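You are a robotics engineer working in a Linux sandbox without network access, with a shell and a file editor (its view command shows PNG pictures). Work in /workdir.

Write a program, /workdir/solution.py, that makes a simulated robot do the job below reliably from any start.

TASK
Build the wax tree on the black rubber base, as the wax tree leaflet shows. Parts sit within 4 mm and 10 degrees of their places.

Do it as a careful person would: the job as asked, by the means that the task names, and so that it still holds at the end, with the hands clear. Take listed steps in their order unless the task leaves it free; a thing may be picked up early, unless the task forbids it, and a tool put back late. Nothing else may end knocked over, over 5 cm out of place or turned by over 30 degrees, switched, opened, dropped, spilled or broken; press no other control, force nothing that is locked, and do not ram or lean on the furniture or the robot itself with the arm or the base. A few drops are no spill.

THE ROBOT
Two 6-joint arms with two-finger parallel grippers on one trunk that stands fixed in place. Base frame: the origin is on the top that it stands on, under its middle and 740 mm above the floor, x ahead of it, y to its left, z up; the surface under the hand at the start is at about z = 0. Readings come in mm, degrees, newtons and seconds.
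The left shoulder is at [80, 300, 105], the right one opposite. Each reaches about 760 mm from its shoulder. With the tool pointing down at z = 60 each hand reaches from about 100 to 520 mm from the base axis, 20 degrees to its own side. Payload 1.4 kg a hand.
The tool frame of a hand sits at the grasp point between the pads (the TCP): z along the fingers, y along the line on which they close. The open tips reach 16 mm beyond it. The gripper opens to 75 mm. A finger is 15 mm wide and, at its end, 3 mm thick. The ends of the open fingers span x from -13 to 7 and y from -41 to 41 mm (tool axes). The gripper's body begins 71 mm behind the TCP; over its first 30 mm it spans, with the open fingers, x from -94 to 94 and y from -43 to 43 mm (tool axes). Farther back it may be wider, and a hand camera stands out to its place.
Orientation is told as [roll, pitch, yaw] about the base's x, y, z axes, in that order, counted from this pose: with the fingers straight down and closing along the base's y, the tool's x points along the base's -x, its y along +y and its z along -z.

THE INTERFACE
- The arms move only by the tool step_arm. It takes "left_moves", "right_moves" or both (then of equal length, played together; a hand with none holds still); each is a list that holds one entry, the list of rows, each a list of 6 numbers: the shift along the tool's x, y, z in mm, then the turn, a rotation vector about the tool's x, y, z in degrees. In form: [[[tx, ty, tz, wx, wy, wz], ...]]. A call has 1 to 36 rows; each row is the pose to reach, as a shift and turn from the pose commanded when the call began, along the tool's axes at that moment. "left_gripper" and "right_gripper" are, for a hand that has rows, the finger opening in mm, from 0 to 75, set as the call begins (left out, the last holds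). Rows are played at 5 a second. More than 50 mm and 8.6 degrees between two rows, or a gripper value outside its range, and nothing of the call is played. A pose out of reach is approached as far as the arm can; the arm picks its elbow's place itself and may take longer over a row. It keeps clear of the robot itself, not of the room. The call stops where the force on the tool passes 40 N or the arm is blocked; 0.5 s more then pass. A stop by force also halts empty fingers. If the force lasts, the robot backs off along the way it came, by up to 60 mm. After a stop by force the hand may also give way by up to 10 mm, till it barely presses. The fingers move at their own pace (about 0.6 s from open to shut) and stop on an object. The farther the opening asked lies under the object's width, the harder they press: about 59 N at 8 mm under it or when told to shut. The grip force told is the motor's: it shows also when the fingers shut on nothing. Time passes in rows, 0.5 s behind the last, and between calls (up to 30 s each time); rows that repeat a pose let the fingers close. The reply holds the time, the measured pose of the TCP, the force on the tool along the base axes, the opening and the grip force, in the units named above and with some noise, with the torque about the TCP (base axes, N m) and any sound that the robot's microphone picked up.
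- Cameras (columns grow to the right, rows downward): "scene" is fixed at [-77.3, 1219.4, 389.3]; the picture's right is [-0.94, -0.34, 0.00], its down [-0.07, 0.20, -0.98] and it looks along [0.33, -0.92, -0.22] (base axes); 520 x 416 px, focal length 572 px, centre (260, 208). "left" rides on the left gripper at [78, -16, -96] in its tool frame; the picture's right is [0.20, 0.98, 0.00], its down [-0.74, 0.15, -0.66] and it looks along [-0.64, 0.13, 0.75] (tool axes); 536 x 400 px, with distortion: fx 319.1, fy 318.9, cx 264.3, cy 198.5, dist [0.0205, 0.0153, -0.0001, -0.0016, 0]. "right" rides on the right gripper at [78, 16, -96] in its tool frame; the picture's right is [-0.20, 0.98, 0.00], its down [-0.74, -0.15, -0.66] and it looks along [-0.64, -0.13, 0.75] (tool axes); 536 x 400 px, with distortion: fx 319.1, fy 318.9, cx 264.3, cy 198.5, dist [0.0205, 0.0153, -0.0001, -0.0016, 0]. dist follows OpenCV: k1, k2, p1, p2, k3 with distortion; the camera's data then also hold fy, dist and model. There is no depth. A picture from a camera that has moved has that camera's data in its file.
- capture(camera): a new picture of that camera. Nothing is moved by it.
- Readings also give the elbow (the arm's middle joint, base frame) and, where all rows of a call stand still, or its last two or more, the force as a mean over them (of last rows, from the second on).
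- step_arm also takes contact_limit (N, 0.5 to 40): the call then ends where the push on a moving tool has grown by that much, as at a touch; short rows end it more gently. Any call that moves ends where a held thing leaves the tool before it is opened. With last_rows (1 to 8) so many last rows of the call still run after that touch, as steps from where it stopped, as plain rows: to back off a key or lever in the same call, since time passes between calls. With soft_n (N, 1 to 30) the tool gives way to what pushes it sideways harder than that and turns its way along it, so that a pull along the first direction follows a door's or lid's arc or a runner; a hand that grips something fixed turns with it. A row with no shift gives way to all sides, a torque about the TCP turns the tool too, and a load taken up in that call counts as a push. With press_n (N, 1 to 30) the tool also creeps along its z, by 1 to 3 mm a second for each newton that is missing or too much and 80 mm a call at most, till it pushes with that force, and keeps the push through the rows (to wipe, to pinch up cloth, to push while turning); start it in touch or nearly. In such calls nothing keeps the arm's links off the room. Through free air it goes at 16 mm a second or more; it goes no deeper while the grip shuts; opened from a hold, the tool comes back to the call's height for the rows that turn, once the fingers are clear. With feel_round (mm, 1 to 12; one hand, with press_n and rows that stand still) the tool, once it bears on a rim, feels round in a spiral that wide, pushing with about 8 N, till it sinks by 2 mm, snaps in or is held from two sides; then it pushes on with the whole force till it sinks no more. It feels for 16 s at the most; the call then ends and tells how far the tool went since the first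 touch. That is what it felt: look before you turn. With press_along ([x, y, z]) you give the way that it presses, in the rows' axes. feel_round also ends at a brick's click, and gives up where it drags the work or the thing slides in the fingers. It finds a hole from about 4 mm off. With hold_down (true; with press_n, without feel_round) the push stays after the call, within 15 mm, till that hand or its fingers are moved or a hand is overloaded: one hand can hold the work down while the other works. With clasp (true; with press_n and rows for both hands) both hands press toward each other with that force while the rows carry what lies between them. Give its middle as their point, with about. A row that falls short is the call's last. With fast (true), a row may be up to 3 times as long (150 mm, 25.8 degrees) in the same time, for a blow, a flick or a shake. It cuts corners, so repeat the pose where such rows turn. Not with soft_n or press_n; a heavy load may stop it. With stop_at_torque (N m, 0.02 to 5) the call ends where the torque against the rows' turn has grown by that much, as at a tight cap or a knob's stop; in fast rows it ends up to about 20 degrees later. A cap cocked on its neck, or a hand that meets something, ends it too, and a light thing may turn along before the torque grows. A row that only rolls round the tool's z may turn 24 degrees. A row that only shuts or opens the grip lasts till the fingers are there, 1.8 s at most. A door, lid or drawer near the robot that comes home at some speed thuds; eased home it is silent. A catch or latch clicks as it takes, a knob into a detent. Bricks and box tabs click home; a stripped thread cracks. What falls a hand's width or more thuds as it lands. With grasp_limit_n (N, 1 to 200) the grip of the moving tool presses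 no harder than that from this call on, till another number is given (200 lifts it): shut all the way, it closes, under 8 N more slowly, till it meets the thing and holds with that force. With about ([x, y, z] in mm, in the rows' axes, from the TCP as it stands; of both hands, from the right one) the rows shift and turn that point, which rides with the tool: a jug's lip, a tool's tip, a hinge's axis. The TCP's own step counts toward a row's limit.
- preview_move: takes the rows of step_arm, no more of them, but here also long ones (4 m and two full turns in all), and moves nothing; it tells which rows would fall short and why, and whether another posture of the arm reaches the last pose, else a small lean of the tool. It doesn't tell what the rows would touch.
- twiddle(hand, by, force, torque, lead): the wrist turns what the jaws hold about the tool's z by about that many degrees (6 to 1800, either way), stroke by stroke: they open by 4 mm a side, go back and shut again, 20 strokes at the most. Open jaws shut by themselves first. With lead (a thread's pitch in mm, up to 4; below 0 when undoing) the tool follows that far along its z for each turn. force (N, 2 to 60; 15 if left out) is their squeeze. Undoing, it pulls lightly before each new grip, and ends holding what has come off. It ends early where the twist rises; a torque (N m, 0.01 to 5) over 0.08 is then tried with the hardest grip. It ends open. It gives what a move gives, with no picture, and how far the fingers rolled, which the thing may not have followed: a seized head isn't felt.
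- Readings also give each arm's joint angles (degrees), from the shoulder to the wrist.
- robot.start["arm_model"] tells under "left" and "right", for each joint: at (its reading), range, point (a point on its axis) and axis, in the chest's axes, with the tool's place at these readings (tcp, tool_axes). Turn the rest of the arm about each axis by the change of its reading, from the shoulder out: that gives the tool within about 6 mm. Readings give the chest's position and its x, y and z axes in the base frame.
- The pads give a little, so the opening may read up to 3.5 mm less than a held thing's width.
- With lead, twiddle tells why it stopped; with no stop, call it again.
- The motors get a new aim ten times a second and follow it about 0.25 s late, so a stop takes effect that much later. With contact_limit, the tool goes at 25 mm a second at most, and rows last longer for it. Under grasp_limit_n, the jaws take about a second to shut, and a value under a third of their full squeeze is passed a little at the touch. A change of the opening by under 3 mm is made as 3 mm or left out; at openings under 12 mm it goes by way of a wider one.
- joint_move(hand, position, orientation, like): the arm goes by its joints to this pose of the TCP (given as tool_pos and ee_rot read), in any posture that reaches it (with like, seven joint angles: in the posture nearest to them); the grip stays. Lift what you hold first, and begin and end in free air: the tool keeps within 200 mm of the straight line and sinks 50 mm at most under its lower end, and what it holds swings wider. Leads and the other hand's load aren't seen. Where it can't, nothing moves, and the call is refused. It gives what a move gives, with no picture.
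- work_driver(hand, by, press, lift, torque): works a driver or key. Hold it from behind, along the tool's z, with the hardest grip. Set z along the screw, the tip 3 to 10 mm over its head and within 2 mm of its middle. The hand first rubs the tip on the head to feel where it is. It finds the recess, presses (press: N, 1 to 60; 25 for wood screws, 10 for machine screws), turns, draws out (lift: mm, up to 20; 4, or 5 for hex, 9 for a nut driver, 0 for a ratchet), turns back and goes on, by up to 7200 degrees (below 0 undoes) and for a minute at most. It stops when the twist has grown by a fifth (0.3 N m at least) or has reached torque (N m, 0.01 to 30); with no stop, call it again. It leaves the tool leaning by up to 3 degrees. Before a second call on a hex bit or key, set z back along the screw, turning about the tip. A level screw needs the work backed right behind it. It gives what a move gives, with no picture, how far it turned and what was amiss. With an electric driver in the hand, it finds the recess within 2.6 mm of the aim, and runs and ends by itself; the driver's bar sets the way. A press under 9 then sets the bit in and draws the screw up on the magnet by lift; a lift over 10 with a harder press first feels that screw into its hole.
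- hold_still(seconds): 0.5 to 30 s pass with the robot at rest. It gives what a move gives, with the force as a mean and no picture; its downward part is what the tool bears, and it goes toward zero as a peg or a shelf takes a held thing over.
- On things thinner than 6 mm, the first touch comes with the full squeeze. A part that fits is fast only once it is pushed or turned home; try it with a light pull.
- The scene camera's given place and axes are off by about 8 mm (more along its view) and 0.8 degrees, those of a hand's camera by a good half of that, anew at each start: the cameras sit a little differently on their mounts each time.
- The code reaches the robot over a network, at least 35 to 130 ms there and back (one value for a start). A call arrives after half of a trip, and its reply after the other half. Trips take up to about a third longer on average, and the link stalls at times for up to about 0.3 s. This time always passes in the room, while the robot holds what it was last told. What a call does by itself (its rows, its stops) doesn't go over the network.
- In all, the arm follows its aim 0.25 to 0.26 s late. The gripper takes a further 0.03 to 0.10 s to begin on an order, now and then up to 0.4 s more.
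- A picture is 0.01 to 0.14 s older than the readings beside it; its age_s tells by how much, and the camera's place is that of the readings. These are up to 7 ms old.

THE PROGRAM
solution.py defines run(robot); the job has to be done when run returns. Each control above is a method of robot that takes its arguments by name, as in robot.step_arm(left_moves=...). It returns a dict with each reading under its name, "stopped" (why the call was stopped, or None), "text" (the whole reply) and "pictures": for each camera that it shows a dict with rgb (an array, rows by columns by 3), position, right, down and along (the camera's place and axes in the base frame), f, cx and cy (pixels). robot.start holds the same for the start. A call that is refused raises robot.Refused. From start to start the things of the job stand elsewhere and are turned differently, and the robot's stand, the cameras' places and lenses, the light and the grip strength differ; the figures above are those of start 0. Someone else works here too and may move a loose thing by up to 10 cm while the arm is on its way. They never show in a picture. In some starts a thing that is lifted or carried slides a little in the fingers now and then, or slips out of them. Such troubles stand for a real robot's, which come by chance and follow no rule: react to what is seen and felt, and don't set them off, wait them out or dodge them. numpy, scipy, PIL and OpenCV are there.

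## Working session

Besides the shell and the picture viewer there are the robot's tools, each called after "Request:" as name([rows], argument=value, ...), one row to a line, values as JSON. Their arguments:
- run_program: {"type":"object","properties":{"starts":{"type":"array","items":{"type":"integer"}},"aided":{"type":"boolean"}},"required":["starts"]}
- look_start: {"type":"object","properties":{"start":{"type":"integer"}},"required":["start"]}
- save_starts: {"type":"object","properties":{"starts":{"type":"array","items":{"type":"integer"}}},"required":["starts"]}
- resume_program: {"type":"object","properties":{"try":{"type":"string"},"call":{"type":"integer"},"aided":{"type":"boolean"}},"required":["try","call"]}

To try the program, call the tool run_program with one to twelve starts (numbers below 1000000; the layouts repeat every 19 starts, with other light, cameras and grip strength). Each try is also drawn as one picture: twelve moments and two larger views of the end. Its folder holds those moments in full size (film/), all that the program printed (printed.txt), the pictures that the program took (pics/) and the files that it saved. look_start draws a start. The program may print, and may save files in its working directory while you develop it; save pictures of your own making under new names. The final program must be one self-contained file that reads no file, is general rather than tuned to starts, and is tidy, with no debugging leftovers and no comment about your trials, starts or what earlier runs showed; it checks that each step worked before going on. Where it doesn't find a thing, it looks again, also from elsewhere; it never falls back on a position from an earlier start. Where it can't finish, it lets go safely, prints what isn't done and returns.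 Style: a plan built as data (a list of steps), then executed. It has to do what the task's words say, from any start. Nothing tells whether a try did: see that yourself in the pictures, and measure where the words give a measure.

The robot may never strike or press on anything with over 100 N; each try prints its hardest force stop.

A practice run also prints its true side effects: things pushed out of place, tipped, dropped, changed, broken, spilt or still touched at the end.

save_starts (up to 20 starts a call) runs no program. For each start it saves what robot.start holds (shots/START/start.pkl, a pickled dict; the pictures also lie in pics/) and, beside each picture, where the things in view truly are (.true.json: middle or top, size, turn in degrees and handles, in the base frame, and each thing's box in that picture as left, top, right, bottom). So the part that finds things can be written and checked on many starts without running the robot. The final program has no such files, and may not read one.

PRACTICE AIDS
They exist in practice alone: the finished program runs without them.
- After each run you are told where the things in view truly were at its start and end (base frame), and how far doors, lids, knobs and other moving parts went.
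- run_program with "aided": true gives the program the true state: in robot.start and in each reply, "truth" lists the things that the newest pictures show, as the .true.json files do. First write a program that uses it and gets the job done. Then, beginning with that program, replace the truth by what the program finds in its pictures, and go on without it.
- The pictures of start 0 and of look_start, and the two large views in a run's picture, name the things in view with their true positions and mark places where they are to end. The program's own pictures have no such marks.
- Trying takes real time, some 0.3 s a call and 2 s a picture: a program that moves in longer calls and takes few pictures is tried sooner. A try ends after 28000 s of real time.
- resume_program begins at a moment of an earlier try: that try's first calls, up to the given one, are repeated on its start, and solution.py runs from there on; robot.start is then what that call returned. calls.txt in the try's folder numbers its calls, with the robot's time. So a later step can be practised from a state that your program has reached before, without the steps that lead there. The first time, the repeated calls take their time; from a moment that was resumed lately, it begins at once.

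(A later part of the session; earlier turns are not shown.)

```bash
cd /workdir && sed -n 1130,1640p dev/wax.py
```

```text
        kind = thing.kind
        pose, rates = thing.seen_from(arm.camera)
        solid, others = Solid(kind.colour, kind.shape, pose), self.hiding(arm, thing)
        watched = thing is arm.mate.held  # the camera that rides with it misjudges its distance alike each time
        doubt = watched * shift_variance(0.006 * arm.mate.camera.seen_from(thing)[0][:3, 3])
        spread, sight = rates @ self.belief.spread @ rates.T + doubt, inv(pose)[:3, 3]
        scale = picture.focal[0] / norm(sight)
        fit = picture.fit(solid, spread, others, search=scale * (np.diag(spread) @ [1, 1, 1, 0.3, 0.3, 0]) ** 0.5 > 3)
        if fit is None or fit.count < max(0.45 * scale * kind.shape.radius, 14) and not watched:
            return None
        plain = fit.count > 1.2 * scale * kind.shape.radius and scale > 0.9
        jolts = {each: self.jolt(each) for each in movable} or ({thing: 30 * doubt} if watched and plain else {})
        if fit.share < 0.8:
            wide = 3 * spread + sum(rates[:, each.rows] @ jolt @ rates[:, each.rows].T for each, jolt in jolts.items())
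            second = picture.fit(solid, wide, others, search=True)
            if second and second.share > max(0.5 + fit.share / 2, 0.78) and second.count > (0.5 if watched else 0.7) * fit.count:
                fit = second
            elif fit.share < 0.62 and plain and movable and self.respin(picture, thing, solid, wide, others):
                return self.track(picture, arm, thing, [], anchored)
        if fit.share < (0.62 if thing.proven else 0.75):
            low = fallen(thing.place()) and thing.middle()[2] < self.BOARD_TOP  # a board may hide it
            return False if plain and fit.share + fit.merged + low * fit.wooden < 0.5 else None
        if fit.merged > self.LONE and not thing.parent and (thing.misses or not thing.checked):
            return None
        floor = variance([0.05, 0.05, 0.05, 0.25, 0.25, 0.4 if kind.period else 1000]) + shift_variance(0.002 * sight)
        thing.loosen(doubt)
        for boldness in 0.3, 1, 4:
            measurement, oddness = self.learn(rates, fit, floor)
            if oddness < 25:
                break
            if anchored and not jolts:
                return None
            for each, jolt in jolts.items():
                each.loosen(boldness * jolt)
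            if not anchored:
                arm.tool.doubt()
            if not thing.proven:
                thing.sights.clear()
        self.belief.measure(*measurement)
        return True

    def respin(self, picture, thing, solid, spread, others):
        """Tries whether a part on the tree has spun in its seat, and if so turns it."""
        stride = thing.kind.period // 6 * isinstance(thing.parent, Thing)
        spin = variance([0, 0, 0, 3, 3, stride / 2])
        fits = [picture.fit(solid._replace(pose=solid.pose @ turn(k * stride * Z)), spread + spin, others, search=True)
                for k in range(-2, 4) if stride]
        best = max((fit for fit in fits if fit and fit.share > 0.85 and fit.count > 20),
                   key=lambda fit: fit.count * fit.share ** 4, default=None)
        if best:
            thing.pose = thing.pose @ turn(six_of(inv(solid.pose) @ best.pose)[3:])
            thing.loosen(spin + self.jolt(thing))
        return bool(best)

    def discover(self, picture, arm):
        """Tries to explain each patch of colour that no known thing accounts for. Wax may lie in front of the base."""
        for_black, for_wax = 1 - self.known(picture, arm), 1 - self.known(picture, arm, but='base')
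        for colour, mask in picture.masks.items():
            free = for_black if colour == 'black' else for_wax
            mask = cv2.morphologyEx(mask, cv2.MORPH_CLOSE, np.ones((9, 9))) if colour == 'black' else mask
            patches = cv2.morphologyEx(mask.astype(np.uint8) * free, cv2.MORPH_OPEN,
                                       np.ones((9, 9) if colour == 'black' else (1, 1)))
            boxes = cv2.connectedComponentsWithStats(patches)[2][1:]
            for box in sorted(boxes[boxes[:, 4] > 70].tolist(), key=lambda box: -box[4])[:8]:
                for score, name, pose in self.guesses(picture, arm, colour, (mask - 0.5) * free, box)[:2]:
                    if score > 0.5 and self.admit(picture, arm, name, pose, slanted(pose)):
                        break

    def resting_poses(self, kind):
        """The ways in which a kind stands or lies, and after a fall leans or stands on its head, each at many headings."""
        yield [shift(kind.foot * Z) @ turn(yaw * Z) for yaw in range(0, kind.period % 360 or 1, 12)]
        leaning = [ON_HEAD, *itertools.product((60, 90, 120) if kind.foot else (20, 60, 90, 120), range(0, kind.period or 1, 45))]
        for tilt, roll in {*kind.lying, *(leaning if self.losses and kind.lying else ())}:
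            pose = tipped(tilt, roll)
            pose[2, 3] = -carry(pose, kind.shape.points)[:, 2].min()
            yield [turn(yaw * Z) @ pose for yaw in range(0, 360, 15)]

    def guesses(self, picture, arm, colour, evidence, box):
        """For each way of resting, the pose that best explains a patch, as (score, name, pose). The likeliest comes first;
        as long as nothing has been lost, things are likely to stand."""
        camera, found = arm.camera.place(), []

        def put(pose, shape, pixel):
            middle, ray = carry(pose, shape.middle), camera[:3, :3] @ picture.ray(pixel)
            reach = np.clip((middle[2] - camera[2, 3]) / min(ray[2], -0.01), 60, 480)
            return shift((camera[:3, 3] + reach * ray - middle) * [1, 1, 0]) @ pose

        def slid(pose, shape):
            solid = Solid(colour, shape, inv(camera) @ pose)
            score, move = picture.match(solid, evidence, box)
            return score, put(pose, shape, picture.pixels(carry(solid.pose, shape.middle)) + move)

        centre = np.array(box[:2]) + np.array(box[2:4]) / 2
        if -430 * unit(camera[:3, :3] @ picture.ray(centre))[2] < camera[2, 3] - 30:
            return found
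        for name, kind in KINDS.items():
            for poses in self.resting_poses(kind) if kind.colour == colour else ():
                score, pose = max((slid(put(pose, kind.shape, centre), kind.shape) for pose in poses), key=lambda pair: pair[0])
                if score > 0.3:
                    score, pose = slid(pose, kind.shape)
                    found.append((score - 0.05 * slanted(pose), name, pose))
        return sorted(found, key=lambda guess: 0.2 * slanted(guess[2]) * (not self.losses) - guess[0])

    def admit(self, picture, arm, name, pose, rough):
        """Adds a thing if its outline fits near a guessed pose. After a rough guess, it starts over from that fit."""
        kind, camera = KINDS[name], arm.camera.place()
        resting = [9, 14, 14] if slanted(pose) else [0.15, 0.3, 0.3]
        thing = Thing(self.belief, name, pose, level_variance(pose, [4, 4, *resting, 10]))
        self.things.append(thing)
        seen, rates = thing.seen_from(arm.camera)
        sight, others = inv(seen)[:3, 3], self.hiding(arm, thing)
        sight = sight / (pose[2, :3] @ sight)
        height = pose[2, :3] @ (rates @ self.belief.spread @ rates.T)[:3, :3] @ pose[2, :3]
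        spread = level_variance(pose, [2, 2, 0.1, resting[1] + 1, resting[2] + 1, 10]) + height * shift_variance(sight)
        fit = picture.fit(Solid(kind.colour, kind.shape, seen), spread, others, search=True)
        size = picture.focal[0] * kind.shape.radius / norm(pose[:3, 3] - camera[:3, 3])
        sure = fit and fit.share > 0.9 and not slanted(pose)  # an upright pattern shows little outline from above
        fewest = max(0.6 * size, 14) if sure else 1.1 * size
        if fit is None or rough or fit.share < 0.75 or fit.count < fewest or fit.merged > self.LONE:
            self.forget(thing)
            return bool(fit and rough) and self.admit(picture, arm, name, camera @ fit.pose, False)
        thing.loosen(level_variance(pose, [60, 60, 0, 0, 0, 20]))
        angle = 5 if slanted(pose) else 1
        floor = variance([0.3, 0.3, 0.3, angle, angle, 1 + angle if kind.period else 1000]) + shift_variance(2 * sight)
        self.belief.measure(*self.learn(rates, fit, floor)[0])
        thing.note(thing.sights, camera[:3, 3])
        return True


# ---------------------------------------------------------------- getting about

def posture(reach, height, yaw, tilt):
    return inverse(shift(reach * X) @ grasp_pose(height, yaw, tilt))


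def view_postures():
    ahead = np.array([posture(*choice) for choice in grid(range(130, 560, 60), range(70, 330, 50), (-50, -25, 0, 25, 50),
                                                           range(-20, 71, 15))])
    ahead = ahead[leeway(ahead) > 4]
    swings = np.random.default_rng(0).uniform(0, 20, len(ahead))
    return np.vstack([ahead + np.outer(swings + first, SWING) for first in range(-120, 120, 20)])


TUCKED, ALOFT, VIEWS = posture(150, 180, 0, 14), posture(300, 340, 0, 55), view_postures()
PARKED = np.vstack([TUCKED + np.outer([0, 30, 60, 90], SWING), posture(300, 200, 0, 20) + 80 * SWING])  # for the left arm
MAST = np.array([(-0.25 * z, 0, z, 65) for z in range(20, 500, 60)])
COLUMNS = np.array([(x, y, z, 66) for x, y, _ in FEET.values() for z in (20, 60, 100)])
LINK_BALLS = np.array([(*np.maximum(1 - np.abs(np.arange(4) - at), 0), radius) for at, radius in  # as blends of the joints' places
                       [(0.6, 50), (0.8, 50), (1, 70), (1.2, 65), (1.4, 55), (1.6, 50), (1.8, 47), (2, 47), (2.5, 45), (3, 45)]])
HAND_BALLS = np.array([(85, 0, -100, 40), (35, 0, -110, 40), (-45, 0, -130, 55), (-85, 0, -166, 50)]
                      + [(x, side * y, z, r) for side in (-1, 1)
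                         for x, y, z, r in [(-5, 38, -2, 32), (-20, 35, -45, 54), (-60, 30, -75, 55)]])
HAND_WIRE, FINGER_WIRES = HAND.wire(30), {side: shape.wire(14) for side, shape in FINGERS.items()}
TABLE = grid(range(0, 620, 40), range(-480, 740, 40), [20])


def hand_wire(opening):
    return np.vstack([HAND_WIRE] + [wire + side * opening / 2 * Y for side, wire in FINGER_WIRES.items()])


class Pilot(World):
    """Moves the arms clear of all things, and points their cameras."""

    LEAFLET_FOOT = 460  # till the leaflet is found, it is taken to stand right behind the parts and all across the table
    OTHER_JOB = (300, 450)  # tall things may stand this far ahead, and this far to the right of the base
    MOST_VIEWS = 45

    def __init__(self, robot):
        super().__init__(robot)
        self.dice = np.random.default_rng(0)

    @staticmethod
    def arm_balls(arm, joints=None):
        joints = arm.joints if joints is None else joints
        links = LINK_BALLS[:, :4] @ carry(arm.foot.place(), forward(joints)[1])
        return np.r_[np.c_[links, LINK_BALLS[:, 4]], np.c_[carry(arm.poses(joints), HAND_BALLS[:, :3]), HAND_BALLS[:, 3]]]

    def obstacles(self, skipped=()):
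        return np.vstack([MAST, COLUMNS] + [thing.balls() for thing in self.things if thing not in skipped])

    def load_balls(self, arm):
        balls = np.vstack([np.zeros((0, 4))] + [thing.balls() for thing in self.load(arm)])
        return np.c_[carry(inv(arm.tool.place()), balls[:, :3]), balls[:, 3]]

    def clearance(self, arm, joints, opening, balls, load=True):
        """For each posture, the distance of hand, load and forearm from the nearest of some balls; 60 at the most."""
        local = carry(inv(arm.poses(joints)), balls[:, :3])
        near = (np.abs(local - [-8, 0, -75]) - balls[:, 3:] < [172, 130, 185]).all(-1)
        points, gaps = local[near], np.full(near.shape, np.inf)
        folded = np.c_[points[:, 0], np.abs(points[:, 1]) - opening / 2, points[:, 2]]
        from_fingers = np.maximum(FINGERS[1].distance(folded), norm(np.maximum(folded * [1, -1, 1] - [6.4, 0, 15], 0), axis=1))
        gaps[near] = np.min([from_fingers, HAND.distance(points)]
                            + [norm(points - ball[:3], axis=1) - ball[3] for ball in self.load_balls(arm) if load], axis=0)
        knots = carry(arm.foot.place(), forward(joints)[1])
        for ball in LINK_BALLS:
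            gaps = np.minimum(gaps, cdist(ball[:4] @ knots, balls[:, :3]) - ball[4])
        return np.minimum((gaps - balls[:, 3]).min(1), 60)

    def corners(self, arm, joints, opening, load=True):
        balls = [ball[:3] + ball[3] * np.r_[np.eye(3), -np.eye(3)] for ball in self.load_balls(arm) if load]
        return carry(arm.poses(joints), np.vstack([hand_wire(opening)] + balls))

    def room(self, corners):
        """How far hands are from the leaflet, from where the next job may be, and from the robot's back."""
        x, y, z = np.moveaxis(corners, -1, 0)
        leaflet = (corners - self.LEAFLET_FOOT * X) @ SHEET[:3, 2]
        for found in self.loose('leaflet')[-1:]:
            leaflet = LEAFLET.distance(carry(inv(found.pose), corners.reshape(-1, 3))).reshape(x.shape)
        base = max([thing.pose[1, 3] for thing in self.loose('base')], default=FEET['left'][1])
        other_job = np.maximum(self.OTHER_JOB[0] - x, y - base + self.OTHER_JOB[1])
        return np.minimum(np.minimum(leaflet, other_job), x + 120).min(-1)

    def route(self, arm, goal, opening, balls):
        """The postures through which the way to a goal is short and clear, and many postures along that way."""
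        ends = np.array([arm.joints, goal])
        stops = [*ends, *arm.trail[-6:], *(TUCKED + np.outer(self.dice.uniform(0, 30) + np.arange(-105, 90, 30), SWING))]
        for joints in *ends, ends.mean(0):
            stops += [joints + share * (toward - joints) * (1 - SWING) for toward in (ALOFT, TUCKED) for share in (0.2, 0.5, 1)]
            stops += [raised(joints, 40), raised(joints, 100), joints + 20 * SWING, joints - 20 * SWING, joints - 15 * SHOULDER]
        stops = np.array(stops)
        counts = 2 + (norm((stops[:, None] - stops) * [1, 1, 1, 0.7, 0.5, 0.3], axis=-1) / 2).astype(int)

        def margins(way):
            corners = self.corners(arm, way, opening)
            return np.c_[self.clearance(arm, way, opening, balls), corners[..., 2].min(1) - Ground.CLUTTER - 6,
                         self.room(corners), 4 * leeway(way)]

        def risk(way):
            left = margins(way)
            return np.inf if (left < least).any() else (np.maximum(28 - left[:, :3], 0) ** 2).sum() / 15

        costs, ways, least = counts + 5.0, {}, np.minimum(margins(ends).min(0), 12) - 4
        while True:
            before, legs, last = dijkstra(costs, indices=0, return_predecessors=True)[1], [], 1
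            if before[last] < 0:
                raise Trouble(f'the {arm.side} arm has no free way')
            while last:
                legs.insert(0, (before[last], last))
                last = before[last]
            if all(leg in ways for leg in legs):
                return [stops[last] for _, last in legs], np.vstack([ways[leg] for leg in legs])
            for leg in set(legs) - set(ways):
                ways[leg] = np.linspace(*stops[list(leg)], counts[leg])
< truncated lines 244-268 >
...ns = arm.poses(views) @ arm.camera.pose, arm.lens
        back = inv(arm.camera.pose)
        hand = [Solid('black', shape, back @ shift(side * 37.5 * Y)) for side, shape in FINGERS.items()]
        free = cv2.distanceTransform(np.pad(1 - lens.paint(hand + [Solid('black', PALM, back)]), 1), cv2.DIST_L2, 3)
        seen = carry(inv(cameras).astype(np.float32), points.astype(np.float32))
        pixels = seen[..., :2] / np.maximum(seen[..., 2:], 1) * lens.focal + lens.centre + 1
        column, row = np.moveaxis(np.clip(pixels, 0, lens.size + 1).astype(int), -1, 0)
        return free[row, column] * seen[..., 2] > radius * lens.focal[0], points - cameras[:, None, :3, 3]

    def coverage(self, arm, views, things):
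        """How well, from 0 to 1, each posture shows each spot of the table, and each of some things from a new side."""
        plain, ways = self.in_sight(arm, views, np.vstack([TABLE] + [thing.middle() for thing in things]), 22)
        far = norm(ways, axis=-1)
        shares = plain * np.clip((420 - far) / 130, 0, 1) * np.clip(-2.5 * ways[..., 2] / far - 0.8, 0, 1)
        for i, thing in enumerate(things, len(TABLE)):
            for before in thing.misses + thing.sights * (not thing.checked) if self.oriented(arm) else self.bearings:
                shares[:, i] *= ways[:, i] @ before < (Thing.APART - 0.02) * far[:, i]
        return shares

    def best_view(self, arm, views, merits, balls):
        """The posture of the highest merit that is well clear of all things and has a way to it, and that merit."""
        for batch in np.array_split(np.argsort(-merits)[:1500], 15):
            corners = self.corners(arm, views[batch], 75)
            clear = (self.clearance(arm, views[batch], 75, balls) > 40) & (self.room(corners) > 25)
            for i in batch[clear & (corners[..., 2].min(1) > 85) & (merits[batch] > 0)][:1]:
                with suppress(Trouble):
                    self.route(arm, views[i], 75, balls)
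                    return merits[i], views[i]
        return 0, None

    def survey(self, found, views=MOST_VIEWS):
        """Looks over the table till `found()` holds and no thing is in doubt; first where things were lost or are known to be."""
        fresh = np.ones(len(TABLE))
        for _ in range(views):
            doubtful = [thing for thing in self.things if (thing.misses or not thing.checked) and len(thing.misses) < 3
                        and not isinstance(thing.parent, Tool) and not any(below.misses for below in thing.stack()[1:])]
            if found() and not any(thing.proven for thing in doubtful) and all(map(self.oriented, self.arms)):
                break
            landmarks = [thing for thing in self.things if thing.proven and not thing.kind.foot]
            anchors = self.losses or [thing.middle() for thing in self.things if thing.proven] or [self.arms[0].tool.place()[:3, 3]]
            away = norm((TABLE[:, None] - anchors)[..., :2], axis=-1).min(1)
            weights = np.r_[fresh * (0.02 + 1 / (1 + (away / 130) ** 4)) * (not found()),
                            [3 + 12 * thing.proven for thing in doubtful]]
            options = []
            for arm in self.arms if self.loose('base') else self.arms[:1]:
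                stride = norm((VIEWS - arm.joints) * [1, 1, 1, 0.5, 0.5, 0.3], axis=1)
                some = (stride > 12) & (self.dice.random(len(VIEWS)) < 0.33)
                if self.oriented(arm):
                    merits = self.coverage(arm, VIEWS[some], doubtful) @ weights * (0.3 if arm.held else 1)
                else:
                    merits = self.coverage(arm, VIEWS[some], landmarks)[:, len(TABLE):].sum(1) * 30
                balls = np.r_[self.obstacles(self.load(arm)), self.arm_balls(arm.mate, TUCKED)]
                options.append((*self.best_view(arm, VIEWS[some], merits / (1 + (stride[some] / 70) ** 2), balls), arm))
            merit, view, arm = max(options, key=lambda option: option[0])
            if not merit:
                break
            self.travel(arm, view, None if arm.held else 75)
            covered = self.coverage(arm, arm.joints[None], doubtful)[0] * self.oriented(arm)
            verdicts, eye = self.look(arm, explore=True), arm.camera.place()[:3, 3]
            fresh *= 1 - 0.8 * covered[:len(TABLE)]
            for thing in itertools.compress(doubtful, covered[len(TABLE):] > 0.5):
                if thing.parent:  # it may be hidden by the rest of the tree
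                    thing.note(thing.misses or thing.sights, eye)
                elif thing not in verdicts:
                    self.judge(thing, False, eye)
        for thing in [thing for thing in self.things if not thing.proven]:
            self.forget(thing)
        self.ground.end = max([self.ground.end] + [wheel.pose[1, 3] + CUP_CIRCLE for wheel in self.loose('wheel')])

    def watch(self, arm, point, goal):
        """Brings the other camera to where it sees a point from the side while an arm works there; gives its arm or none."""
        other = arm.mate
        views = np.vstack([other.joints, VIEWS])
        plain, ways = (a[:, 0] for a in self.in_sight(other, views, point[None], 42))
        far, sight = norm(ways, axis=1), unit(point - (arm.poses(goal) @ arm.camera.pose)[:3, 3])
        merits = plain * norm(np.cross(unit(ways), sight), axis=1) ** 2 / np.maximum(far, 220)
        solids = [solid._replace(pose=arm.poses(goal) @ inv(arm.tool.place()) @ solid.pose) for solid in arm.solids()]
        solids += [Solid('', thing.kind.shape, thing.place()) for thing in self.things if thing is not arm.held]
        for spot in point, point + 12 * Z:
            hidden = np.zeros(plain.sum(), bool)
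            for _, shape, pose in solids:
                hidden |= np.isfinite(shape.hit(carry(inv(pose), spot), -unit(ways[plain]) @ pose[:3, :3]))
            merits[plain] *= 1 - 0.5 * hidden
        merits /= 1 + norm(views - other.joints, axis=1) ** 0.5 / 25
        balls = np.r_[self.obstacles(), self.arm_balls(arm), self.arm_balls(arm, goal)]
        merit, view = self.best_view(other, views, merits, balls)
        if merit and norm(view - other.joints) > 0:
            self.drive(other, view, 75)
        return [other] if merit else []


# ---------------------------------------------------------------- picking and putting

Transfer = namedtuple('Transfer', 'cost arm thing grasp width seat', defaults=[None] * 5)
NO_TRANSFER = Transfer(np.inf)
Offset = namedtuple('Offset', 'beside height tilt twist')


def cheapest(transfers):
    return min(transfers, key=lambda transfer: transfer.cost, default=NO_TRANSFER)


def erect(kind, place):
    """The place from which a part is drawn up: a slanted stem would jam in its hole."""
    if not kind.foot or fallen(place):
        return place
    pivot = kind.depth / 2 * Z
    return shift(carry(place, pivot)) @ turn(heading(place[:3, 0]) * Z) @ shift(-pivot)


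class Seat(namedtuple('Seat', 'parent pose play datum tenant', defaults=[180, None, None])):
    """Where a part belongs: a pose on another thing or on the table, and the twist that it may have there.
    With a datum, the pose counts as if the parent were in line with that thing. A tenant has to be moved out first."""

    @property
    def fineness(self):
        """The twist to aim for."""
        return 0.2 + self.play / 5

    def place(self):
        below = self.parent.place() if self.parent else np.eye(4)
        twist = Seat(None, below).offset(self.datum).twist if self.datum else 0
        return below @ turn(twist * Z) @ self.pose

    def turns(self, thing):
        """The seats in which a thing looks as it does in this one; if it sits there already, the nearest alone."""
        seats = [self._replace(pose=self.pose @ turn(yaw * Z)) for yaw in range(0, 360, thing.kind.period or 20)]
        if self.parent and thing.parent is self.parent:
            return [min(seats, key=lambda seat: norm(seat.pose - thing.pose))]
        return seats

    def offset(self, thing):
        pose = inv(self.place()) @ thing.place()
        return Offset(norm(pose[:2, 3]), pose[2, 3], lean(pose), wrap(heading(pose[:3, 0]), thing.kind.period or 1))

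    def midway(self, thing):
        """The place between a thing in this seat and where it should be."""
        return thing.place() @ motion(six_of(inv(thing.place()) @ self.turns(thing)[0].place()) / 2)

    def distance(self, thing):
        return norm(np.multiply(self.offset(thing), [1, 1, 0.1, 0.1]))

    def has_home(self, thing):
        """Whether a thing is all the way in, however it is twisted."""
        beside, height, tilt, _ = self.offset(thing)
        return max(beside, abs(height)) < 2.5 and tilt < 18

    def skews(self, thing):
        return abs(self.offset(thing).twist) > self.play

    def holds(self, thing):
        """Whether a thing sits within the 4 mm and 10 degrees that are asked for."""
        beside, height, tilt, twist = self.offset(thing)
        return np.hypot(beside, height) < 4 and max(tilt, abs(twist)) < 10


class Fitter(Pilot):
    """Takes parts and sets them into their seats."""

    AWKWARD = 90  # a transfer that costs more may be better made by way of the table
    WIDE, NARROW = 24, 12  # how much wider than a part the fingers open
    PLOUGH, TIPS = 8, 15.3  # their opening when they push a part, and how far they reach beyond the tool's centre
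    SQUEEZE, TOUCH = 30, 4  # N
    TOPPLE = 35  # a pattern that heels by this angle falls on its face
    GROPING = {'contact_limit': 25}  # for moves down among the boards
    CREEP = [0.2, 0.05, 0.2, 0.4, 1, 0.4]  # how a part may shift between the pads as it is pulled or pushed

    def hold_costs(self, arm, poses, opening, balls):
        """How awkward it is to work in each pose; infinite where it can't be done."""
        joints = arm.solve(poses)
        costs, left = np.full(poses.shape[:-2], np.inf), leeway(joints)
        can = left > 4
        if can.any():
            clear, corners = self.clearance(arm, joints[can], opening, balls, False), self.corners(arm, joints[can], opening, False)
            berths = np.minimum(5 - hand_wire(opening)[:, 2] / 3, 12)  # the tips are guided more finely than the rest
            scrape = (self.ground.height(corners, berths) - corners[..., 2]).max(1)
            body, elbow = carry(poses[can], HAND.points)[..., 2].min(1), joints[can][:, 2]
            wants = np.maximum([9 - clear, 4.5 - clear, scrape, scrape - 5, 40 - body, 25 - self.room(corners), 80 - elbow], 0)
            cost = (30 / left[can] + [1 / 3, 10, 1 / 3, 4, 1 / 60, 1 / 15, 1 / 150] @ wants ** 2
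                    + 3 * (norm(poses[can][:, :3, 3] - arm.stand[:3, 3], axis=1) / 400) ** 4)
            costs[can] = np.where((clear > 1) & (body > 13), cost, np.inf)
        return costs

    def gape(self, thing, width):
        return width + (self.NARROW if thing.parent or fallen(thing.pose) else self.WIDE)

    @staticmethod
    def grips(kind, place):
        """For each way to grip a part at a place: the width, the tool's poses, and how awkward each of them is.
        With the camera tilted far up, the part hides its own lower end."""
        for grip in kind.grips:
            headings = grip.headings or heading(place[2]) + np.arange(0, 360, 180 if fallen(place) else 10)
            yaws, tilts = grid(headings, range(-120, 121) if fallen(place) else range(-60, 76, 5)).T
            costs = grip.cost + np.minimum(((tilts - 22) / 14) ** 2, 25) + 2 * np.clip(-15 - tilts, 0, 25)
            yield grip.width, place @ grasp_pose(grip.height, yaws, tilts), costs

    @staticmethod
    def grabs(kind, place):
        """Like `grips`, for taking a fallen part from above at any angle, which is good enough to shift it."""
        points, choices = carry(place, kind.shape.wire(2)), grid((0, 180), (-40, -30, -15, 0, 15, 30, 40))
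        for slant, aside in grid(range(-75, 91, 15), (-5, 0, 5)):
            frame = shift(carry(place, kind.grips[0].height * Z)) @ turn((heading(place[:3, 2]) + slant) * Z) @ shift(aside * X)
            along, across, _ = carry(inv(frame), points).T
            low, high = np.percentile(across[np.abs(along) < 6], [0, 100])
            poses = frame @ shift((low + high) / 2 * Y) @ grasp_pose(0, *choices.T)
            yield high - low, poses, abs(slant) / 8 + 2 * abs(aside) + (choices[:, 1] / 20) ** 2

    def transfers(self, thing, place, seats, grips=None):
        """For each seat the easiest way to get a thing into it from a place with one grasp; the tips keep off the ground."""
        best, balls, heights = [NO_TRANSFER] * len(seats), self.obstacles([thing]), carry(place, thing.kind.shape.points)[:, 2]
        stages = np.array([[place], [erect(thing.kind, place)]])
        for arm, (width, poses, costs) in itertools.product(self.arms, grips or self.grips(thing.kind, place)):
            gape = self.gape(thing, width)
            tips = carry(poses, grid((-7, 7), (-gape / 2, gape / 2), [self.TIPS]))[..., 2].min(1)
            rise = np.maximum(heights.min() + min(0.13 * np.ptp(heights), 3) - tips, 0)
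            grasps = inv(place) @ shift(np.outer(rise, Z)) @ poses
            costs = (np.where(np.abs(poses[:, 2, 1]) < 0.2, costs + rise, np.inf)
                     + self.hold_costs(arm, stages @ grasps, gape, balls).max(0))
            for tried in thing.tries if norm((place - thing.place())[:3, 3]) < 3 else ():
                alike = np.einsum('nij,ij->nj', grasps[:, :3, 1:3], tried[:3, 1:3]) ** 8
                costs += alike[:, 0] * (8 * alike[:, 1] + 30 * fallen(place))
            can = np.isfinite(costs)
            if can.any():
                best = [cheapest([rival, self.delivery(arm, thing, grasps[can], costs[can], width, seat)])
                        for rival, seat in zip(best, seats)]
        return best

    def delivery(self, arm, thing, grasps, costs, width, seat):
        """The best of some grasps for working at a seat."""
        turns, balls = seat.turns(thing), self.obstacles([thing, seat.tenant] + self.borne(thing))
        poses = np.array([turned.place() for turned in turns])[:, None] @ grasps
        costs = costs + self.hold_costs(arm, poses, width + self.NARROW, balls) + 40 * bool(seat.tenant)
        way, grasp = np.unravel_index(costs.argmin(), costs.shape)
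        return Transfer(costs.min(), arm, thing, grasps[grasp], width, turns[way])

    def space(self, points, balls):
        """How much free table there is round each point."""
        from_balls = (cdist(points, balls[:, :3]) - balls[:, 3]).min(1)
        return np.min([self.ground.margin(points), self.ground.end - points[:, 1],
                       self.room(points[:, None]) - 40, from_balls], axis=0)

    def rests(self, thing, pose):
        """Seats on free spots of the table that have a thing as in a pose, but at all headings.
        A pattern is best taken up from its face, so one whose faces are upright is heeled over till it topples."""
```

```bash
cd /workdir && sed -n 1640,2206p dev/wax.py | head -c 29500
```

```text
        A pattern is best taken up from its face, so one whose faces are upright is heeled over till it topples."""
        balls, shape = self.obstacles([thing] + self.borne(thing)), thing.kind.shape
        if thing.kind.foot and abs(heel(pose)) < self.TOPPLE:
            pose = turn((self.TOPPLE - heel(pose)) * unit(np.cross(pose[:3, 1], Z))) @ pose
        pose = shift(-np.r_[carry(pose, shape.middle)[:2], carry(pose, shape.points)[:, 2].min()]) @ pose
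        points, seats = Ground.POINTS, []
        space = self.space(points, balls) - shape.radius
        merits = np.minimum(space, 60) - np.abs(points[:, 0] - 320) / 8 - norm(points - thing.middle(), axis=1) / 20
        for _ in range(6):
            if space.max() > 8:
                spot = points[space > 8][merits[space > 8].argmax()]
                seats += [Seat(None, shift(spot) @ turn(yaw * Z) @ pose) for yaw in range(0, 360, 30)]
                space[norm(points - spot, axis=1) < 100] = 0
        return seats

    def relay(self, thing, seats):
        """The transfer to the place on the table from which a thing is best brought to one of its seats."""
        kind, place = thing.kind, thing.place()

        def sequel(pose):
            if kind.foot:
                pose = shift([*pose[:2, 3], 3]) @ turn((heading(pose[:3, 2]) + 90) * Z) @ tipped(*ON_FACE)
            return min(cheapest(self.transfers(thing, pose, seats)).cost, 300) + 100 * bool(kind.foot and not fallen(place))

        firsts = self.transfers(thing, place, self.rests(thing, place), fallen(place) and self.grabs(kind, place))
        return cheapest(first._replace(cost=first.cost + sequel(first.seat.pose)) for first in firsts if first.cost < np.inf)

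    def servo(self, arm, look, goal, point, tolerance, patience=30):
        """Nudges an arm till `look()` shows it in the posture `goal()`. The tolerance widens as the tries go by."""
        least = np.inf
        for tries in range(patience):
            look()
            rates = arm.strictness(point, tolerance)
            error = norm(rates @ (goal() - arm.joints))
            least = min(least, error)
            if least > 3 + 40 / (1 + tries) and tries > 3:
                break
            if error < 1.3 + 1.5 * tries / patience or not arm.mend(goal(), rates):
                return
        raise Astray(f'the {arm.side} hand does not come to rest at its goal')

    def confirm(self, arms, *things):
        """Looks with some arms, makes sure that their pictures do not speak against some things, and gives all that they show."""
        judged, seen = [], []
        for arm in arms:
            verdicts = self.look(arm, steady=seen)
            judged += verdicts
            seen += filter(verdicts.get, verdicts)
        for thing in things:
            if thing not in seen and (thing in judged or thing not in self.things):
                raise Trouble(f'the {thing.name} is not where it should be')
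        return seen

    def eye(self, arms, target, *things):
        """Like `confirm`, but the target, or some of the stack that it belongs to, has to be seen."""
        if not any(seen.stack()[-1] is target.stack()[-1] for seen in self.confirm(arms, target, *things)):
            self.judge(target.stack()[-1], False, arms[0].camera.place()[:3, 3])
            raise Trouble(f'the {target.name} is not in sight')

    def shake(self, thing):
        """Allows for what a touch may have done to a thing and to all below it."""
        for each in thing.stack():
            each.loosen(self.jolt(each) * (0.05 if each.parent else 0.005))

    def approach(self, arm, thing, grasp, width):
        """Brings the open fingers down round a thing. A fallen one may be out of sight behind a board."""
        def goal(height):
            return raised(arm.solve(thing.place() @ grasp), height)

        thing.tries.append(grasp)
        self.travel(arm, goal(65), self.gape(thing, width))
        self.confirm([arm], thing)
        arm.glide(goal(32), pace=0.6)
        look, options = (self.confirm, self.GROPING) if fallen(thing.place()) else (self.eye, {})
        look([arm], thing)
        arm.glide(goal(3), pace=0.6, **options)

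    def seize(self, arm, thing, grasp, width):
        """Shuts the fingers on the thing between them; on the tree it does so gently. A fallen thing is tried even
        if something keeps the hand from the very spot, and it may swing round between the pads."""
        askew = fallen(thing.place())
        with suppress(Astray if askew else ()):
            self.servo(arm, lambda: self.confirm([arm], thing), lambda: arm.solve(thing.place() @ grasp), PINCH,
                       [0.4, 0.4, 1.5, 0.8, 0.8, 2] if thing.parent else [0.9, 0.9, 1.5, 2, 2, 3], 6 if askew else 30)
        arm.grip(0, grasp_limit_n=self.TOUCH if thing.parent else self.SQUEEZE)
        self.shake(thing)
        if not (2 if askew else width - 4) < arm.opening < width + 4:
            arm.grip(self.gape(thing, width))
            if askew:
                self.judge(thing, False, arm.camera.place()[:3, 3])
            raise Trouble(f'the fingers did not close on the {thing.name}')
        thing.attach(arm.tool)
        arm.held, arm.deliveries = thing, 0
        thing.loosen(self.slide(thing, [1.5, 1.5, 1, 10, 5, 10] if askew else [0.4, 1.2, 0.4, 2, 1.5, 3]))
        self.confirm([arm], thing)

    def stem_is_free(self, arm):
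        """Whether the lower end of the held pattern shows."""
        picture, colour = self.capture(arm), arm.held.kind.colour
        end = picture.paint([Solid(colour, Shape([stem(5)]), arm.held.seen_from(arm.camera)[0])])
        return cv2.mean(picture.likeness[colour], end)[0] > 0.2

    def pick(self, arm, thing, grasp, width):
        """Takes a thing up. A pattern that brings its board along is put back."""
        home, plugged = Seat(thing.parent, thing.pose), thing.kind.foot and not fallen(thing.pose)
        self.approach(arm, thing, grasp, width)
        self.seize(arm, thing, grasp, width)
        if home.parent:
            arm.grip(0, grasp_limit_n=self.SQUEEZE)
        if plugged and slanted(thing.place()):
            arm.glide(raised(arm.solve(erect(thing.kind, thing.place()) @ inv(thing.pose)), 1), pace=0.4, straight=True)
        below = arm.joints
        arm.lift(55)
        thing.loosen(self.slide(thing, self.CREEP))
        self.confirm([arm], thing)
        if plugged and arm.opening > 2 and not self.stem_is_free(arm):
            arm.glide(below, pace=0.3, straight=True)
            self.release(arm, home)
            raise Trouble(f'the {thing.name} sticks in its hole')

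    def move(self, arm, thing, grasp, width, seat):
        self.pick(arm, thing, grasp, width)
        self.deliver(arm, [seat])

    def strokes(self, thing):
        """The ways to push a thing toward free table with the fingertips, as (cost, arm, first pose, last pose)."""
        balls, points = self.obstacles([thing]), carry(thing.pose, thing.kind.shape.wire(2))
        centre = carry(thing.pose, thing.kind.grips[0].height * Z) * (1 - Z)
        angles = grid(range(-40, 41, 10), (-20, 0, 20), range(0, 360, 20))
        hands = turn(angles * Z) @ turn(angles * (1 - Z)) @ FINGERS_DOWN @ shift(-self.TIPS * Z)
        tips = carry(hands, grid((-7, 7), (-7, 7), [self.TIPS]))[..., 2].min(1)
        hands = shift(np.outer(max(points[:, 2].min(), 0) + 0.5 - tips, Z)) @ hands
        for frame in shift(centre) @ turn(np.outer(range(0, 360, 15), Z)):
            along, across, _ = carry(inv(frame), points).T
            spots = carry(frame, np.outer([along[np.abs(across) < 8].min() - 10, 20, 40, 60], X))
            space = self.space(spots[1:], balls)
            for arm in self.arms if space[-1] > 8 else ():
                poses = shift(spots)[:, None] @ hands
                costs = self.hold_costs(arm, poses, self.PLOUGH, balls).max(0) + tips ** 2 / 2
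                best = costs.argmin()
                yield costs[best] + (np.maximum(8 - space, 0) ** 2).sum() - min(space[-1], 40), arm, poses[0, best], poses[-1, best]

    def sweep(self, thing):
        """Pushes a thing out of a tight spot, where it has to be found anew. Tells whether there was a way."""
        cost, arm, *poses = min(self.strokes(thing), key=lambda stroke: stroke[0], default=(np.inf, None))
        if cost > 2 * self.AWKWARD:
            return False
        self.travel(arm, raised(arm.solve(poses[0]), 50), self.PLOUGH)
        for pose in poses:
            self.look(arm)
            arm.glide(arm.solve(pose), pace=0.3, straight=True, **self.GROPING)
        arm.lift(55)
        if thing in self.things:
            self.forget(thing)
        return True

    def straighten(self, arm, thing, grasp, width, seat):
        """Turns a part in its seat till it is in line, unless a close look shows that it is."""
        self.approach(arm, thing, inv(thing.place()) @ seat.midway(thing) @ grasp if thing.kind.foot else grasp, width)
        self.confirm([arm], thing)
        if seat.skews(thing):
            (self.square if thing.kind.foot else self.turn_back)(arm, thing, grasp, width, seat)
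        self.leave([arm], thing)

    def square(self, arm, thing, grasp, width, seat):
        """Lets the pads bring a pattern into line without gripping it."""
        self.servo(arm, lambda: self.look(arm), lambda: arm.solve(seat.place() @ grasp), PINCH, [0.6, 0.6, 1.5, 1.5, 1.5, 1.5])
        for opening in width + 4, width, width + 4, self.gape(thing, width):
            arm.grip(opening, grasp_limit_n=self.TOUCH)
        thing.pose = seat.pose
        thing.loosen(2 * self.jolt(thing))

    def turn_back(self, arm, thing, grasp, width, seat):
        self.seize(arm, thing, grasp, width)
        place = shift(Z / 2) @ seat.place()
        with suppress(Trouble):
            self.servo(arm, lambda: self.look(arm), lambda: arm.solve(place @ inv(thing.pose)), thing.pose[:3, 3],
                       [0.5, 0.5, 1, 0.6, 0.6, seat.fineness])
        self.release(arm, seat)

    def deliver(self, arm, seats):
        """Brings the held thing to the easiest of some seats. If this grasp is no good for that, it goes on the table."""
        thing = arm.held

        def best(choices):
            return cheapest(self.delivery(arm, thing, inv(thing.pose)[None], 0, arm.opening, seat) for seat in choices)

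        arm.deliveries += 1 + len(thing.misses)
        transfer = best(seats if arm.deliveries < 4 else [])
        for pose in [np.eye(4)] * (not thing.kind.foot) + [thing.place(), FINGERS_DOWN @ thing.pose]:
            if transfer.cost > self.AWKWARD and arm.deliveries > 1:
                transfer = cheapest([transfer, best(self.rests(thing, pose))])
        if transfer.cost == np.inf:
            raise Trouble(f'the {thing.name} sits badly in the hand')
        if transfer.seat.parent:
            self.put(arm, transfer.seat)
        else:
            self.lay(arm, transfer.seat)

    def release(self, arm, seat):
        """Lets go in two stages, so that the part sinks into its seat between the pads."""
        thing = arm.held
        for opening in arm.opening + np.array([3.3, self.NARROW]):
            arm.grip(opening)
        arm.held = None
        thing.attach(seat.parent)
        thing.pose = shift((seat.pose - thing.pose)[2, 3] * Z) @ thing.pose
        thing.loosen(variance([0.3, 0.3, 2, 3, 3, 3] if seat.parent else [1.5, 1.5, 1.5, 3, 3, 3]))

    def leave(self, arms, thing):
        """Takes the first arm's open hand off a part on the tree, and sees how the part sits."""
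        self.shake(thing.parent)
        self.confirm(arms)
        arms[0].lift(50)
        self.shake(thing)
        for below in thing.stack()[1:-1]:
            below.come_to_rest()
        self.eye(arms, thing.parent, thing)

    def lose(self, arm, seats):
        """Gives up the thing that has left a hand. If it was over a seat, it is looked for there first."""
        thing, arm.held = arm.held, None
        for seat in sorted(seats, key=lambda seat: seat.distance(thing))[:1]:
            if seat.offset(thing).beside < 5:
                thing.attach(seat.parent)
                thing.pose, thing.misses = seat.pose, [Z]
                return
        self.forget(thing)

    def lay(self, arm, seat):
        """Lays the held thing down on the table, and draws the fingers out lengthwise, in case it leans on one.
        A pattern that has toppled has to be found anew."""
        thing = arm.held
        self.travel(arm, raised(arm.solve(seat.pose @ inv(thing.pose)), 45))
        self.look(arm)
        arm.glide(raised(arm.solve(seat.pose @ inv(thing.pose)), 2), pace=0.4, straight=True)
        thing.tries.clear()
        self.release(arm, seat)
        if thing.kind.foot and abs(heel(seat.pose)) < 2 * self.TOPPLE:
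            self.forget(thing)
        arm.glide(raised(arm.solve(arm.tool.place() @ shift(-25 * Z)), 1), pace=0.4, straight=True)
        arm.lift(35)
        self.look(arm)

    def put(self, arm, seat):
        """Lines the held part up over its seat, lowers it well into it, and lets go. The tree is loose and bears no push."""
        thing, depth = arm.held, arm.held.kind.depth

        def tip():
            return thing.pose[:3, 3]

        def entry():
            return arm.solve(seat.place() @ shift((depth - 1) * Z) @ inv(thing.pose))

        def gap():
            """How far over the rim the part is lined up; the longer the arm's lever, the more its nudges stray."""
            return max(arm.rates(tip())[2, 1] ** 2 / 12, 3)

        def hover(extra=0):
            return entry() + SHOULDER * (1 + gap() + extra) / arm.rates(tip())[2, 1]

        def height():
            return seat.offset(thing).height

        def look():
            self.eye(eyes, seat.parent, thing)

        def feel():
            thing.loosen(self.slide(thing, self.CREEP))
            self.shake(seat.parent)
            look()

        def enter():
            self.servo(arm, look, hover, tip(), [0.25, 0.25, gap() / 2, 1.3, 1.3, seat.fineness])
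            above, level = arm.joints, seat.place()
            for _ in range(3):
                arm.sink(tip(), height() - depth + 4.2)
                feel()
                beside = seat.offset(thing).beside
                tipping = lean(inv(level) @ seat.place()) * bool(thing.kind.foot)  # a stem on a cup's rim tips the wheel
                if height() < depth - max(1.5 + 2 * tipping, 2.5) and beside < 2.5:
                    return True
                if beside > (0.9 if height() > depth - 1.2 else 2.5) or tipping > 0.9:
                    break
            arm.nudge((above - arm.joints) * SHOULDER)
            feel()
            return False

        self.travel(arm, raised(entry(), 45))
        self.confirm([arm], thing, seat.parent)
        eyes = [arm] + self.watch(arm, carry(seat.place(), (depth + 5) * Z), entry())
        look()
        arm.glide(hover(gap()), pace=0.6, straight=True)
        if not any(enter() for _ in range(4)):
            raise Trouble(f'the {thing.name} does not find its seat')
        for force in [] if thing.kind.foot else [0, 2, 6]:
            if height() < 3.5:
                break
            way = arm.rates(tip())[:3, 1]
            if not force and (height() - 2) * norm(way[:2]) < -way[2]:
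                arm.sink(tip(), height() - 2)
            else:
                arm.press(raised(arm.joints, 1 - height()), tip(), force)
            feel()
        self.release(arm, seat)
        self.leave(eyes, thing)


# ---------------------------------------------------------------- the job

Step = namedtuple('Step', 'title part count level seats play')
Step.__doc__ = """Sets some parts of one kind. The seats are poses on the part of the trunk at that level, where the base is
at 0. A part that is twisted by more than the play gets straightened."""

CUPS = [spoke @ shift([0, CUP_CIRCLE, 3.4]) for spoke in SPOKES]
PLAN = [
    Step('set the sprue button into the base', 'button', 1, 0, [shift(8.1 * Z)], 60),
    Step('set the first wheel on the button', 'wheel', 1, 1, [shift(30 * Z) @ turn(yaw * Z) for yaw in range(0, 72, 6)], 8),
    Step('set the rings into the first wheel', 'ring', 5, 2, CUPS, 6),
    Step('set the second wheel on the first', 'wheel', 1, 2, [shift(46 * Z)], 4),
    Step('set the crescents into the second wheel', 'crescent', 5, 3, CUPS, 6),
    Step('set the third wheel on the second', 'wheel', 1, 3, [shift(46 * Z)], 4),
    Step('set the drops into the third wheel', 'drop', 5, 4, CUPS, 6),
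    Step('set the star on top', 'star', 1, 4, [shift(46 * Z) @ spoke for spoke in SPOKES], 7),
]


class Builder(Fitter):
    """Works through a plan, and sets right what goes wrong on the way."""

    SPARE_TRIES, TOUCH_UPS, SWEEPS, DEAD_ENDS = 25, 2, 4, 3

    def __init__(self, robot, plan):
        super().__init__(robot)
        self.plan, self.reopened = plan, set()
        self.touch_ups, self.detours, self.sweeps, self.dead_ends = Counter(), Counter(), Counter(), Counter()

    def trunk(self):
        """The base and the parts that are stacked on its axis, from below."""
        bases = sorted(self.loose('base'), key=lambda base: (len(self.borne(base)), len(base.sights)))[-1:]
        parts = [thing for base in bases for thing in self.borne(base) if not thing.kind.foot]
        return bases + sorted(parts, key=lambda thing: len(thing.stack()))

    def seats(self, step):
        """A step's seats. All along the trunk they are in line with the first wheel."""
        trunk = self.trunk()
        return [Seat(parent, pose, step.play, trunk[2] if step.count == 1 and step.level > 2 else None)
                for parent in trunk[step.level:][:1] for pose in step.seats]

    def cover(self, step):
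        """The parts of the trunk that lie over a step's parts."""
        return self.trunk()[step.level + 1 + (step.count == 1):]

    def sitting(self, step):
        """The parts that a step has set so far, with their seats."""
        seats = self.seats(step)
        return {thing: min(seats, key=lambda seat: seat.distance(thing))
                for thing in self.things if seats and thing.parent is seats[0].parent and thing.name == step.part}

    def free(self, step):
        taken = self.sitting(step).values()
        return [seat for seat in self.seats(step) if len(taken) < step.count and not any(seat.pose is each.pose for each in taken)]

    def holds(self, step):
        return sum(seat.holds(thing) for thing, seat in self.sitting(step).items()) == step.count

    def askew(self, step):
        """The parts of a step that are worth setting right, with their seats. One that is out of bounds gets twice the tries,
        and is worth taking a single part off the tree again."""
        cover = self.cover(step)
        if cover and (self.borne(cover[0]) or step.title in self.reopened or self.holds(step)):
            return {}

        def need(thing, seat):
            return seat.skews(thing) if seat.has_home(thing) and seat.holds(thing) else 2

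        return {thing: seat for thing, seat in self.sitting(step).items()
                if self.touch_ups[thing] < self.TOUCH_UPS * need(thing, seat)}

    def supply(self, step):
        """The parts off the tree that may serve in a step. A wheel that bears patterns belongs to their tier."""
        patterns = [each.part for each in self.plan if each.level == step.level + 1]
        things = [thing for thing in self.things if thing.name == step.part and thing.proven and not thing.stack()[1:]]
        return ([thing for thing in things if any(each.name in patterns for each in self.borne(thing))]
                or [thing for thing in things if not self.borne(thing)])

    def missing(self, steps):
        """What has yet to be found for some steps."""
        wanted = Counter(['base'] + [step.part for step in steps for _ in range(step.count)])
        return wanted - Counter(thing.name for thing in self.things if thing.proven and (thing.parent or not thing.misses))

    def outlook(self, step, seat):
        """How awkward the patterns of the later steps will be if this step's part goes into a seat."""
        cost = 0
        for later in self.plan:
            if later.count > 1 and self.loose(later.part):
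                parts = sorted(self.loose(later.part), key=lambda thing: thing.pose[0, 3])
                thing, tier = parts[len(parts) // 2], seat.pose @ shift(46 * (later.level - step.level - 1) * Z)
                transfers = self.transfers(thing, thing.pose, [Seat(seat.parent, tier @ pose) for pose in later.seats])
                cost += sum(min(transfer.cost, 60) ** 2 / 30 for transfer in transfers)
        return cost

    def rescue(self, step, thing):
        """The next transfer for a part that is hard to bring. It may go by way of the table, or another may make room for it."""
        sitting, free = self.sitting(step), self.free(step)
        moves = {tenant: cheapest(self.transfers(tenant, tenant.place(), free)) for tenant in sitting}
        seats = free + [seat._replace(tenant=tenant) for tenant, seat in sitting.items() if moves[tenant].cost < self.AWKWARD]
        relay = self.relay(thing, seats)
        relay = relay._replace(cost=relay.cost + self.AWKWARD / 2 * self.detours[thing])
        best = cheapest(self.transfers(thing, thing.place(), seats) + [relay])
        return moves.get(best.seat and best.seat.tenant, best)

    def choose(self, step):
        """The next transfer: the easiest where there is a choice, and the hardest first where all have to be made.
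        If there seem to be too many patterns, those count that were seen the most."""
        things = sorted(self.supply(step), key=lambda thing: -len(thing.sights))[:len(self.free(step)) if step.count > 1 else None]
        best = cheapest(self.rescue(step, thing) for thing in things if thing.kind.foot and fallen(thing.pose))
        if best.cost < np.inf:
            return best
        table = [self.transfers(thing, thing.place(), self.free(step)) for thing in things]
        by_seat, by_thing = ([best for best in map(cheapest, rows) if best.cost < self.AWKWARD] for rows in (zip(*table), table))
        if not by_seat:
            return cheapest(self.rescue(step, thing) for thing in things)
        if step.count > 1:
            return max(by_seat + by_thing, key=lambda transfer: transfer.cost)
        return min(by_seat, key=lambda transfer: transfer.cost + (len(by_seat) > 1 and self.outlook(step, transfer.seat)))

    def places_for(self, thing, steps):
        return [seat for step in steps if thing in self.supply(step) and not self.cover(step) for seat in self.free(step)]

    def removal(self):
        """The transfer that takes the top of the trunk down to the table."""
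        top = self.trunk()[-1]
        return cheapest(self.transfers(top, top.place(), self.rests(top, np.eye(4))))

    def cramped(self, step, thing):
        """Whether a part has fallen into a tight spot, from which it is hard to take."""
        return (fallen(thing.pose) and self.space(thing.middle()[None], self.obstacles([thing]))[0] < 25
                and self.rescue(step, thing).cost > self.AWKWARD)

    def dislodge(self, step, things):
        """Sweeps one of some parts of a step out of its spot. Tells whether it did."""
        swept = self.sweeps[step.title] < self.SWEEPS and any(map(self.sweep, things))
        self.sweeps[step.title] += swept
        return swept

    def bring(self, step):
        """Brings one of a step's parts; what covers its seats has to come off first, and one in a tight spot has to come out."""
        transfer = NO_TRANSFER
        if self.supply(step) and self.cover(step):
            transfer = self.removal()
        elif self.supply(step) and self.free(step):
            if self.dislodge(step, (thing for thing in self.supply(step) if self.cramped(step, thing))):
                return
            transfer = self.choose(step)
            if transfer.cost > 4 * self.AWKWARD and step.count == 1 and self.dislodge(step, self.supply(step)):
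                return
        if transfer.cost == np.inf:
            self.dead_ends[step.title] += 1
            raise Trouble(f'no way is seen to {step.title}')
        self.move(*transfer[1:])
        self.detours[transfer.thing] += not transfer.seat.parent

    def touch_up(self, step):
        """Makes a move to set one of a step's parts right, if that is called for and can be done. Tells whether it did."""
        for thing, seat in self.askew(step).items():
            if self.cover(step):
                self.reopened.add(step.title)
                transfer = self.removal()
                if transfer.cost < self.AWKWARD:
                    self.move(*transfer[1:])
                return True
            home, place, grips = seat.has_home(thing), thing.place(), None
            if home and thing.kind.foot:
                place = seat.midway(thing)
                grips = [next(self.grips(thing.kind, place))]
            transfer, = self.transfers(thing, place, [seat], grips)
            if transfer.cost < (self.AWKWARD if home and seat.holds(thing) else np.inf):
                self.touch_ups[thing] += 1
                (self.straighten if home else self.move)(*transfer[1:])
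                return True
        return False

    def advance(self, steps):
        """Makes the next move that some steps need. Tells whether they need none."""
        due = [step for step in steps if len(self.sitting(step)) < step.count][:1]
        for arm in self.arms:
            if arm.held:
                self.deliver(arm, self.places_for(arm.held, due))
                return False
        for step in steps:
            if step in due:
                self.bring(step)
                return False
            if self.touch_up(step):
                return False
        return True

    def recover(self):
        """Gets the hands clear after a mishap, feels whether they still hold anything, and looks for what is gone."""
        for arm in self.arms:
            if arm.held:
                arm.grip(0)
                arm.held.loosen(self.jolt(arm.held))
                if arm.opening < 2:
                    self.lose(arm, self.places_for(arm.held, self.plan))
            balls = self.obstacles(self.load(arm))
            if self.clearance(arm, arm.joints[None], arm.opening, balls)[0] < 15 or arm.tool.place()[2, 3] < 70:
                arm.lift(45)
            arm.settle()
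            self.look(arm, explore=True)
        self.survey(lambda: not self.missing(self.plan), self.MOST_VIEWS // 5)

    def persist(self, action, tries):
        """Repeats an action till it succeeds, and recovers from its troubles. Tells whether it did."""
        for _ in range(tries):
            try:
                if action():
                    return True
            except (Trouble, self.robot.Refused) as trouble:
                print(f'Trying again: {trouble}.')
                with suppress(Trouble, self.robot.Refused):
                    self.recover()
        return False

    def take_stock(self):
        self.survey(lambda: self.loose('leaflet') and not self.missing(self.plan))
        return not self.missing(self.plan)

    def do(self, steps):
        """Does the last of some steps, and sees to it that the earlier ones still hold."""
        def attempt():
            hopeful = [step for step in steps if self.dead_ends[step.title] < self.DEAD_ENDS]
            self.survey(lambda: not self.missing(hopeful), self.MOST_VIEWS // (3 if any(map(self.supply, hopeful)) else 1))
            if not self.missing(self.plan):
                self.losses.clear()
            return self.advance(hopeful)

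        return self.persist(attempt, steps[-1].count + self.SPARE_TRIES)

    def withdraw(self):
        """Puts down what a hand still holds, and folds the arms."""
        for arm in self.arms:
            if arm.held:
                self.deliver(arm, [])
            self.travel(arm, TUCKED)
        return True

    def build(self):
        """Gives the steps that are not done."""
        for arm in self.arms:
            arm.settle()
            self.look(arm, explore=True)
        self.persist(self.take_stock, 3)
        for count in range(1, len(self.plan) + 1):
            if not self.do(self.plan[:count]):
                break
        self.persist(self.withdraw, 4)
        return [step for step in self.plan if not self.holds(step)]


def run(robot):
    undone = Builder(robot, PLAN).build()
    for step in undone:
        print(f'Not done: {step.title}.')
    if not undone:
        print('The wax tree stands as the leaflet shows it.')
```

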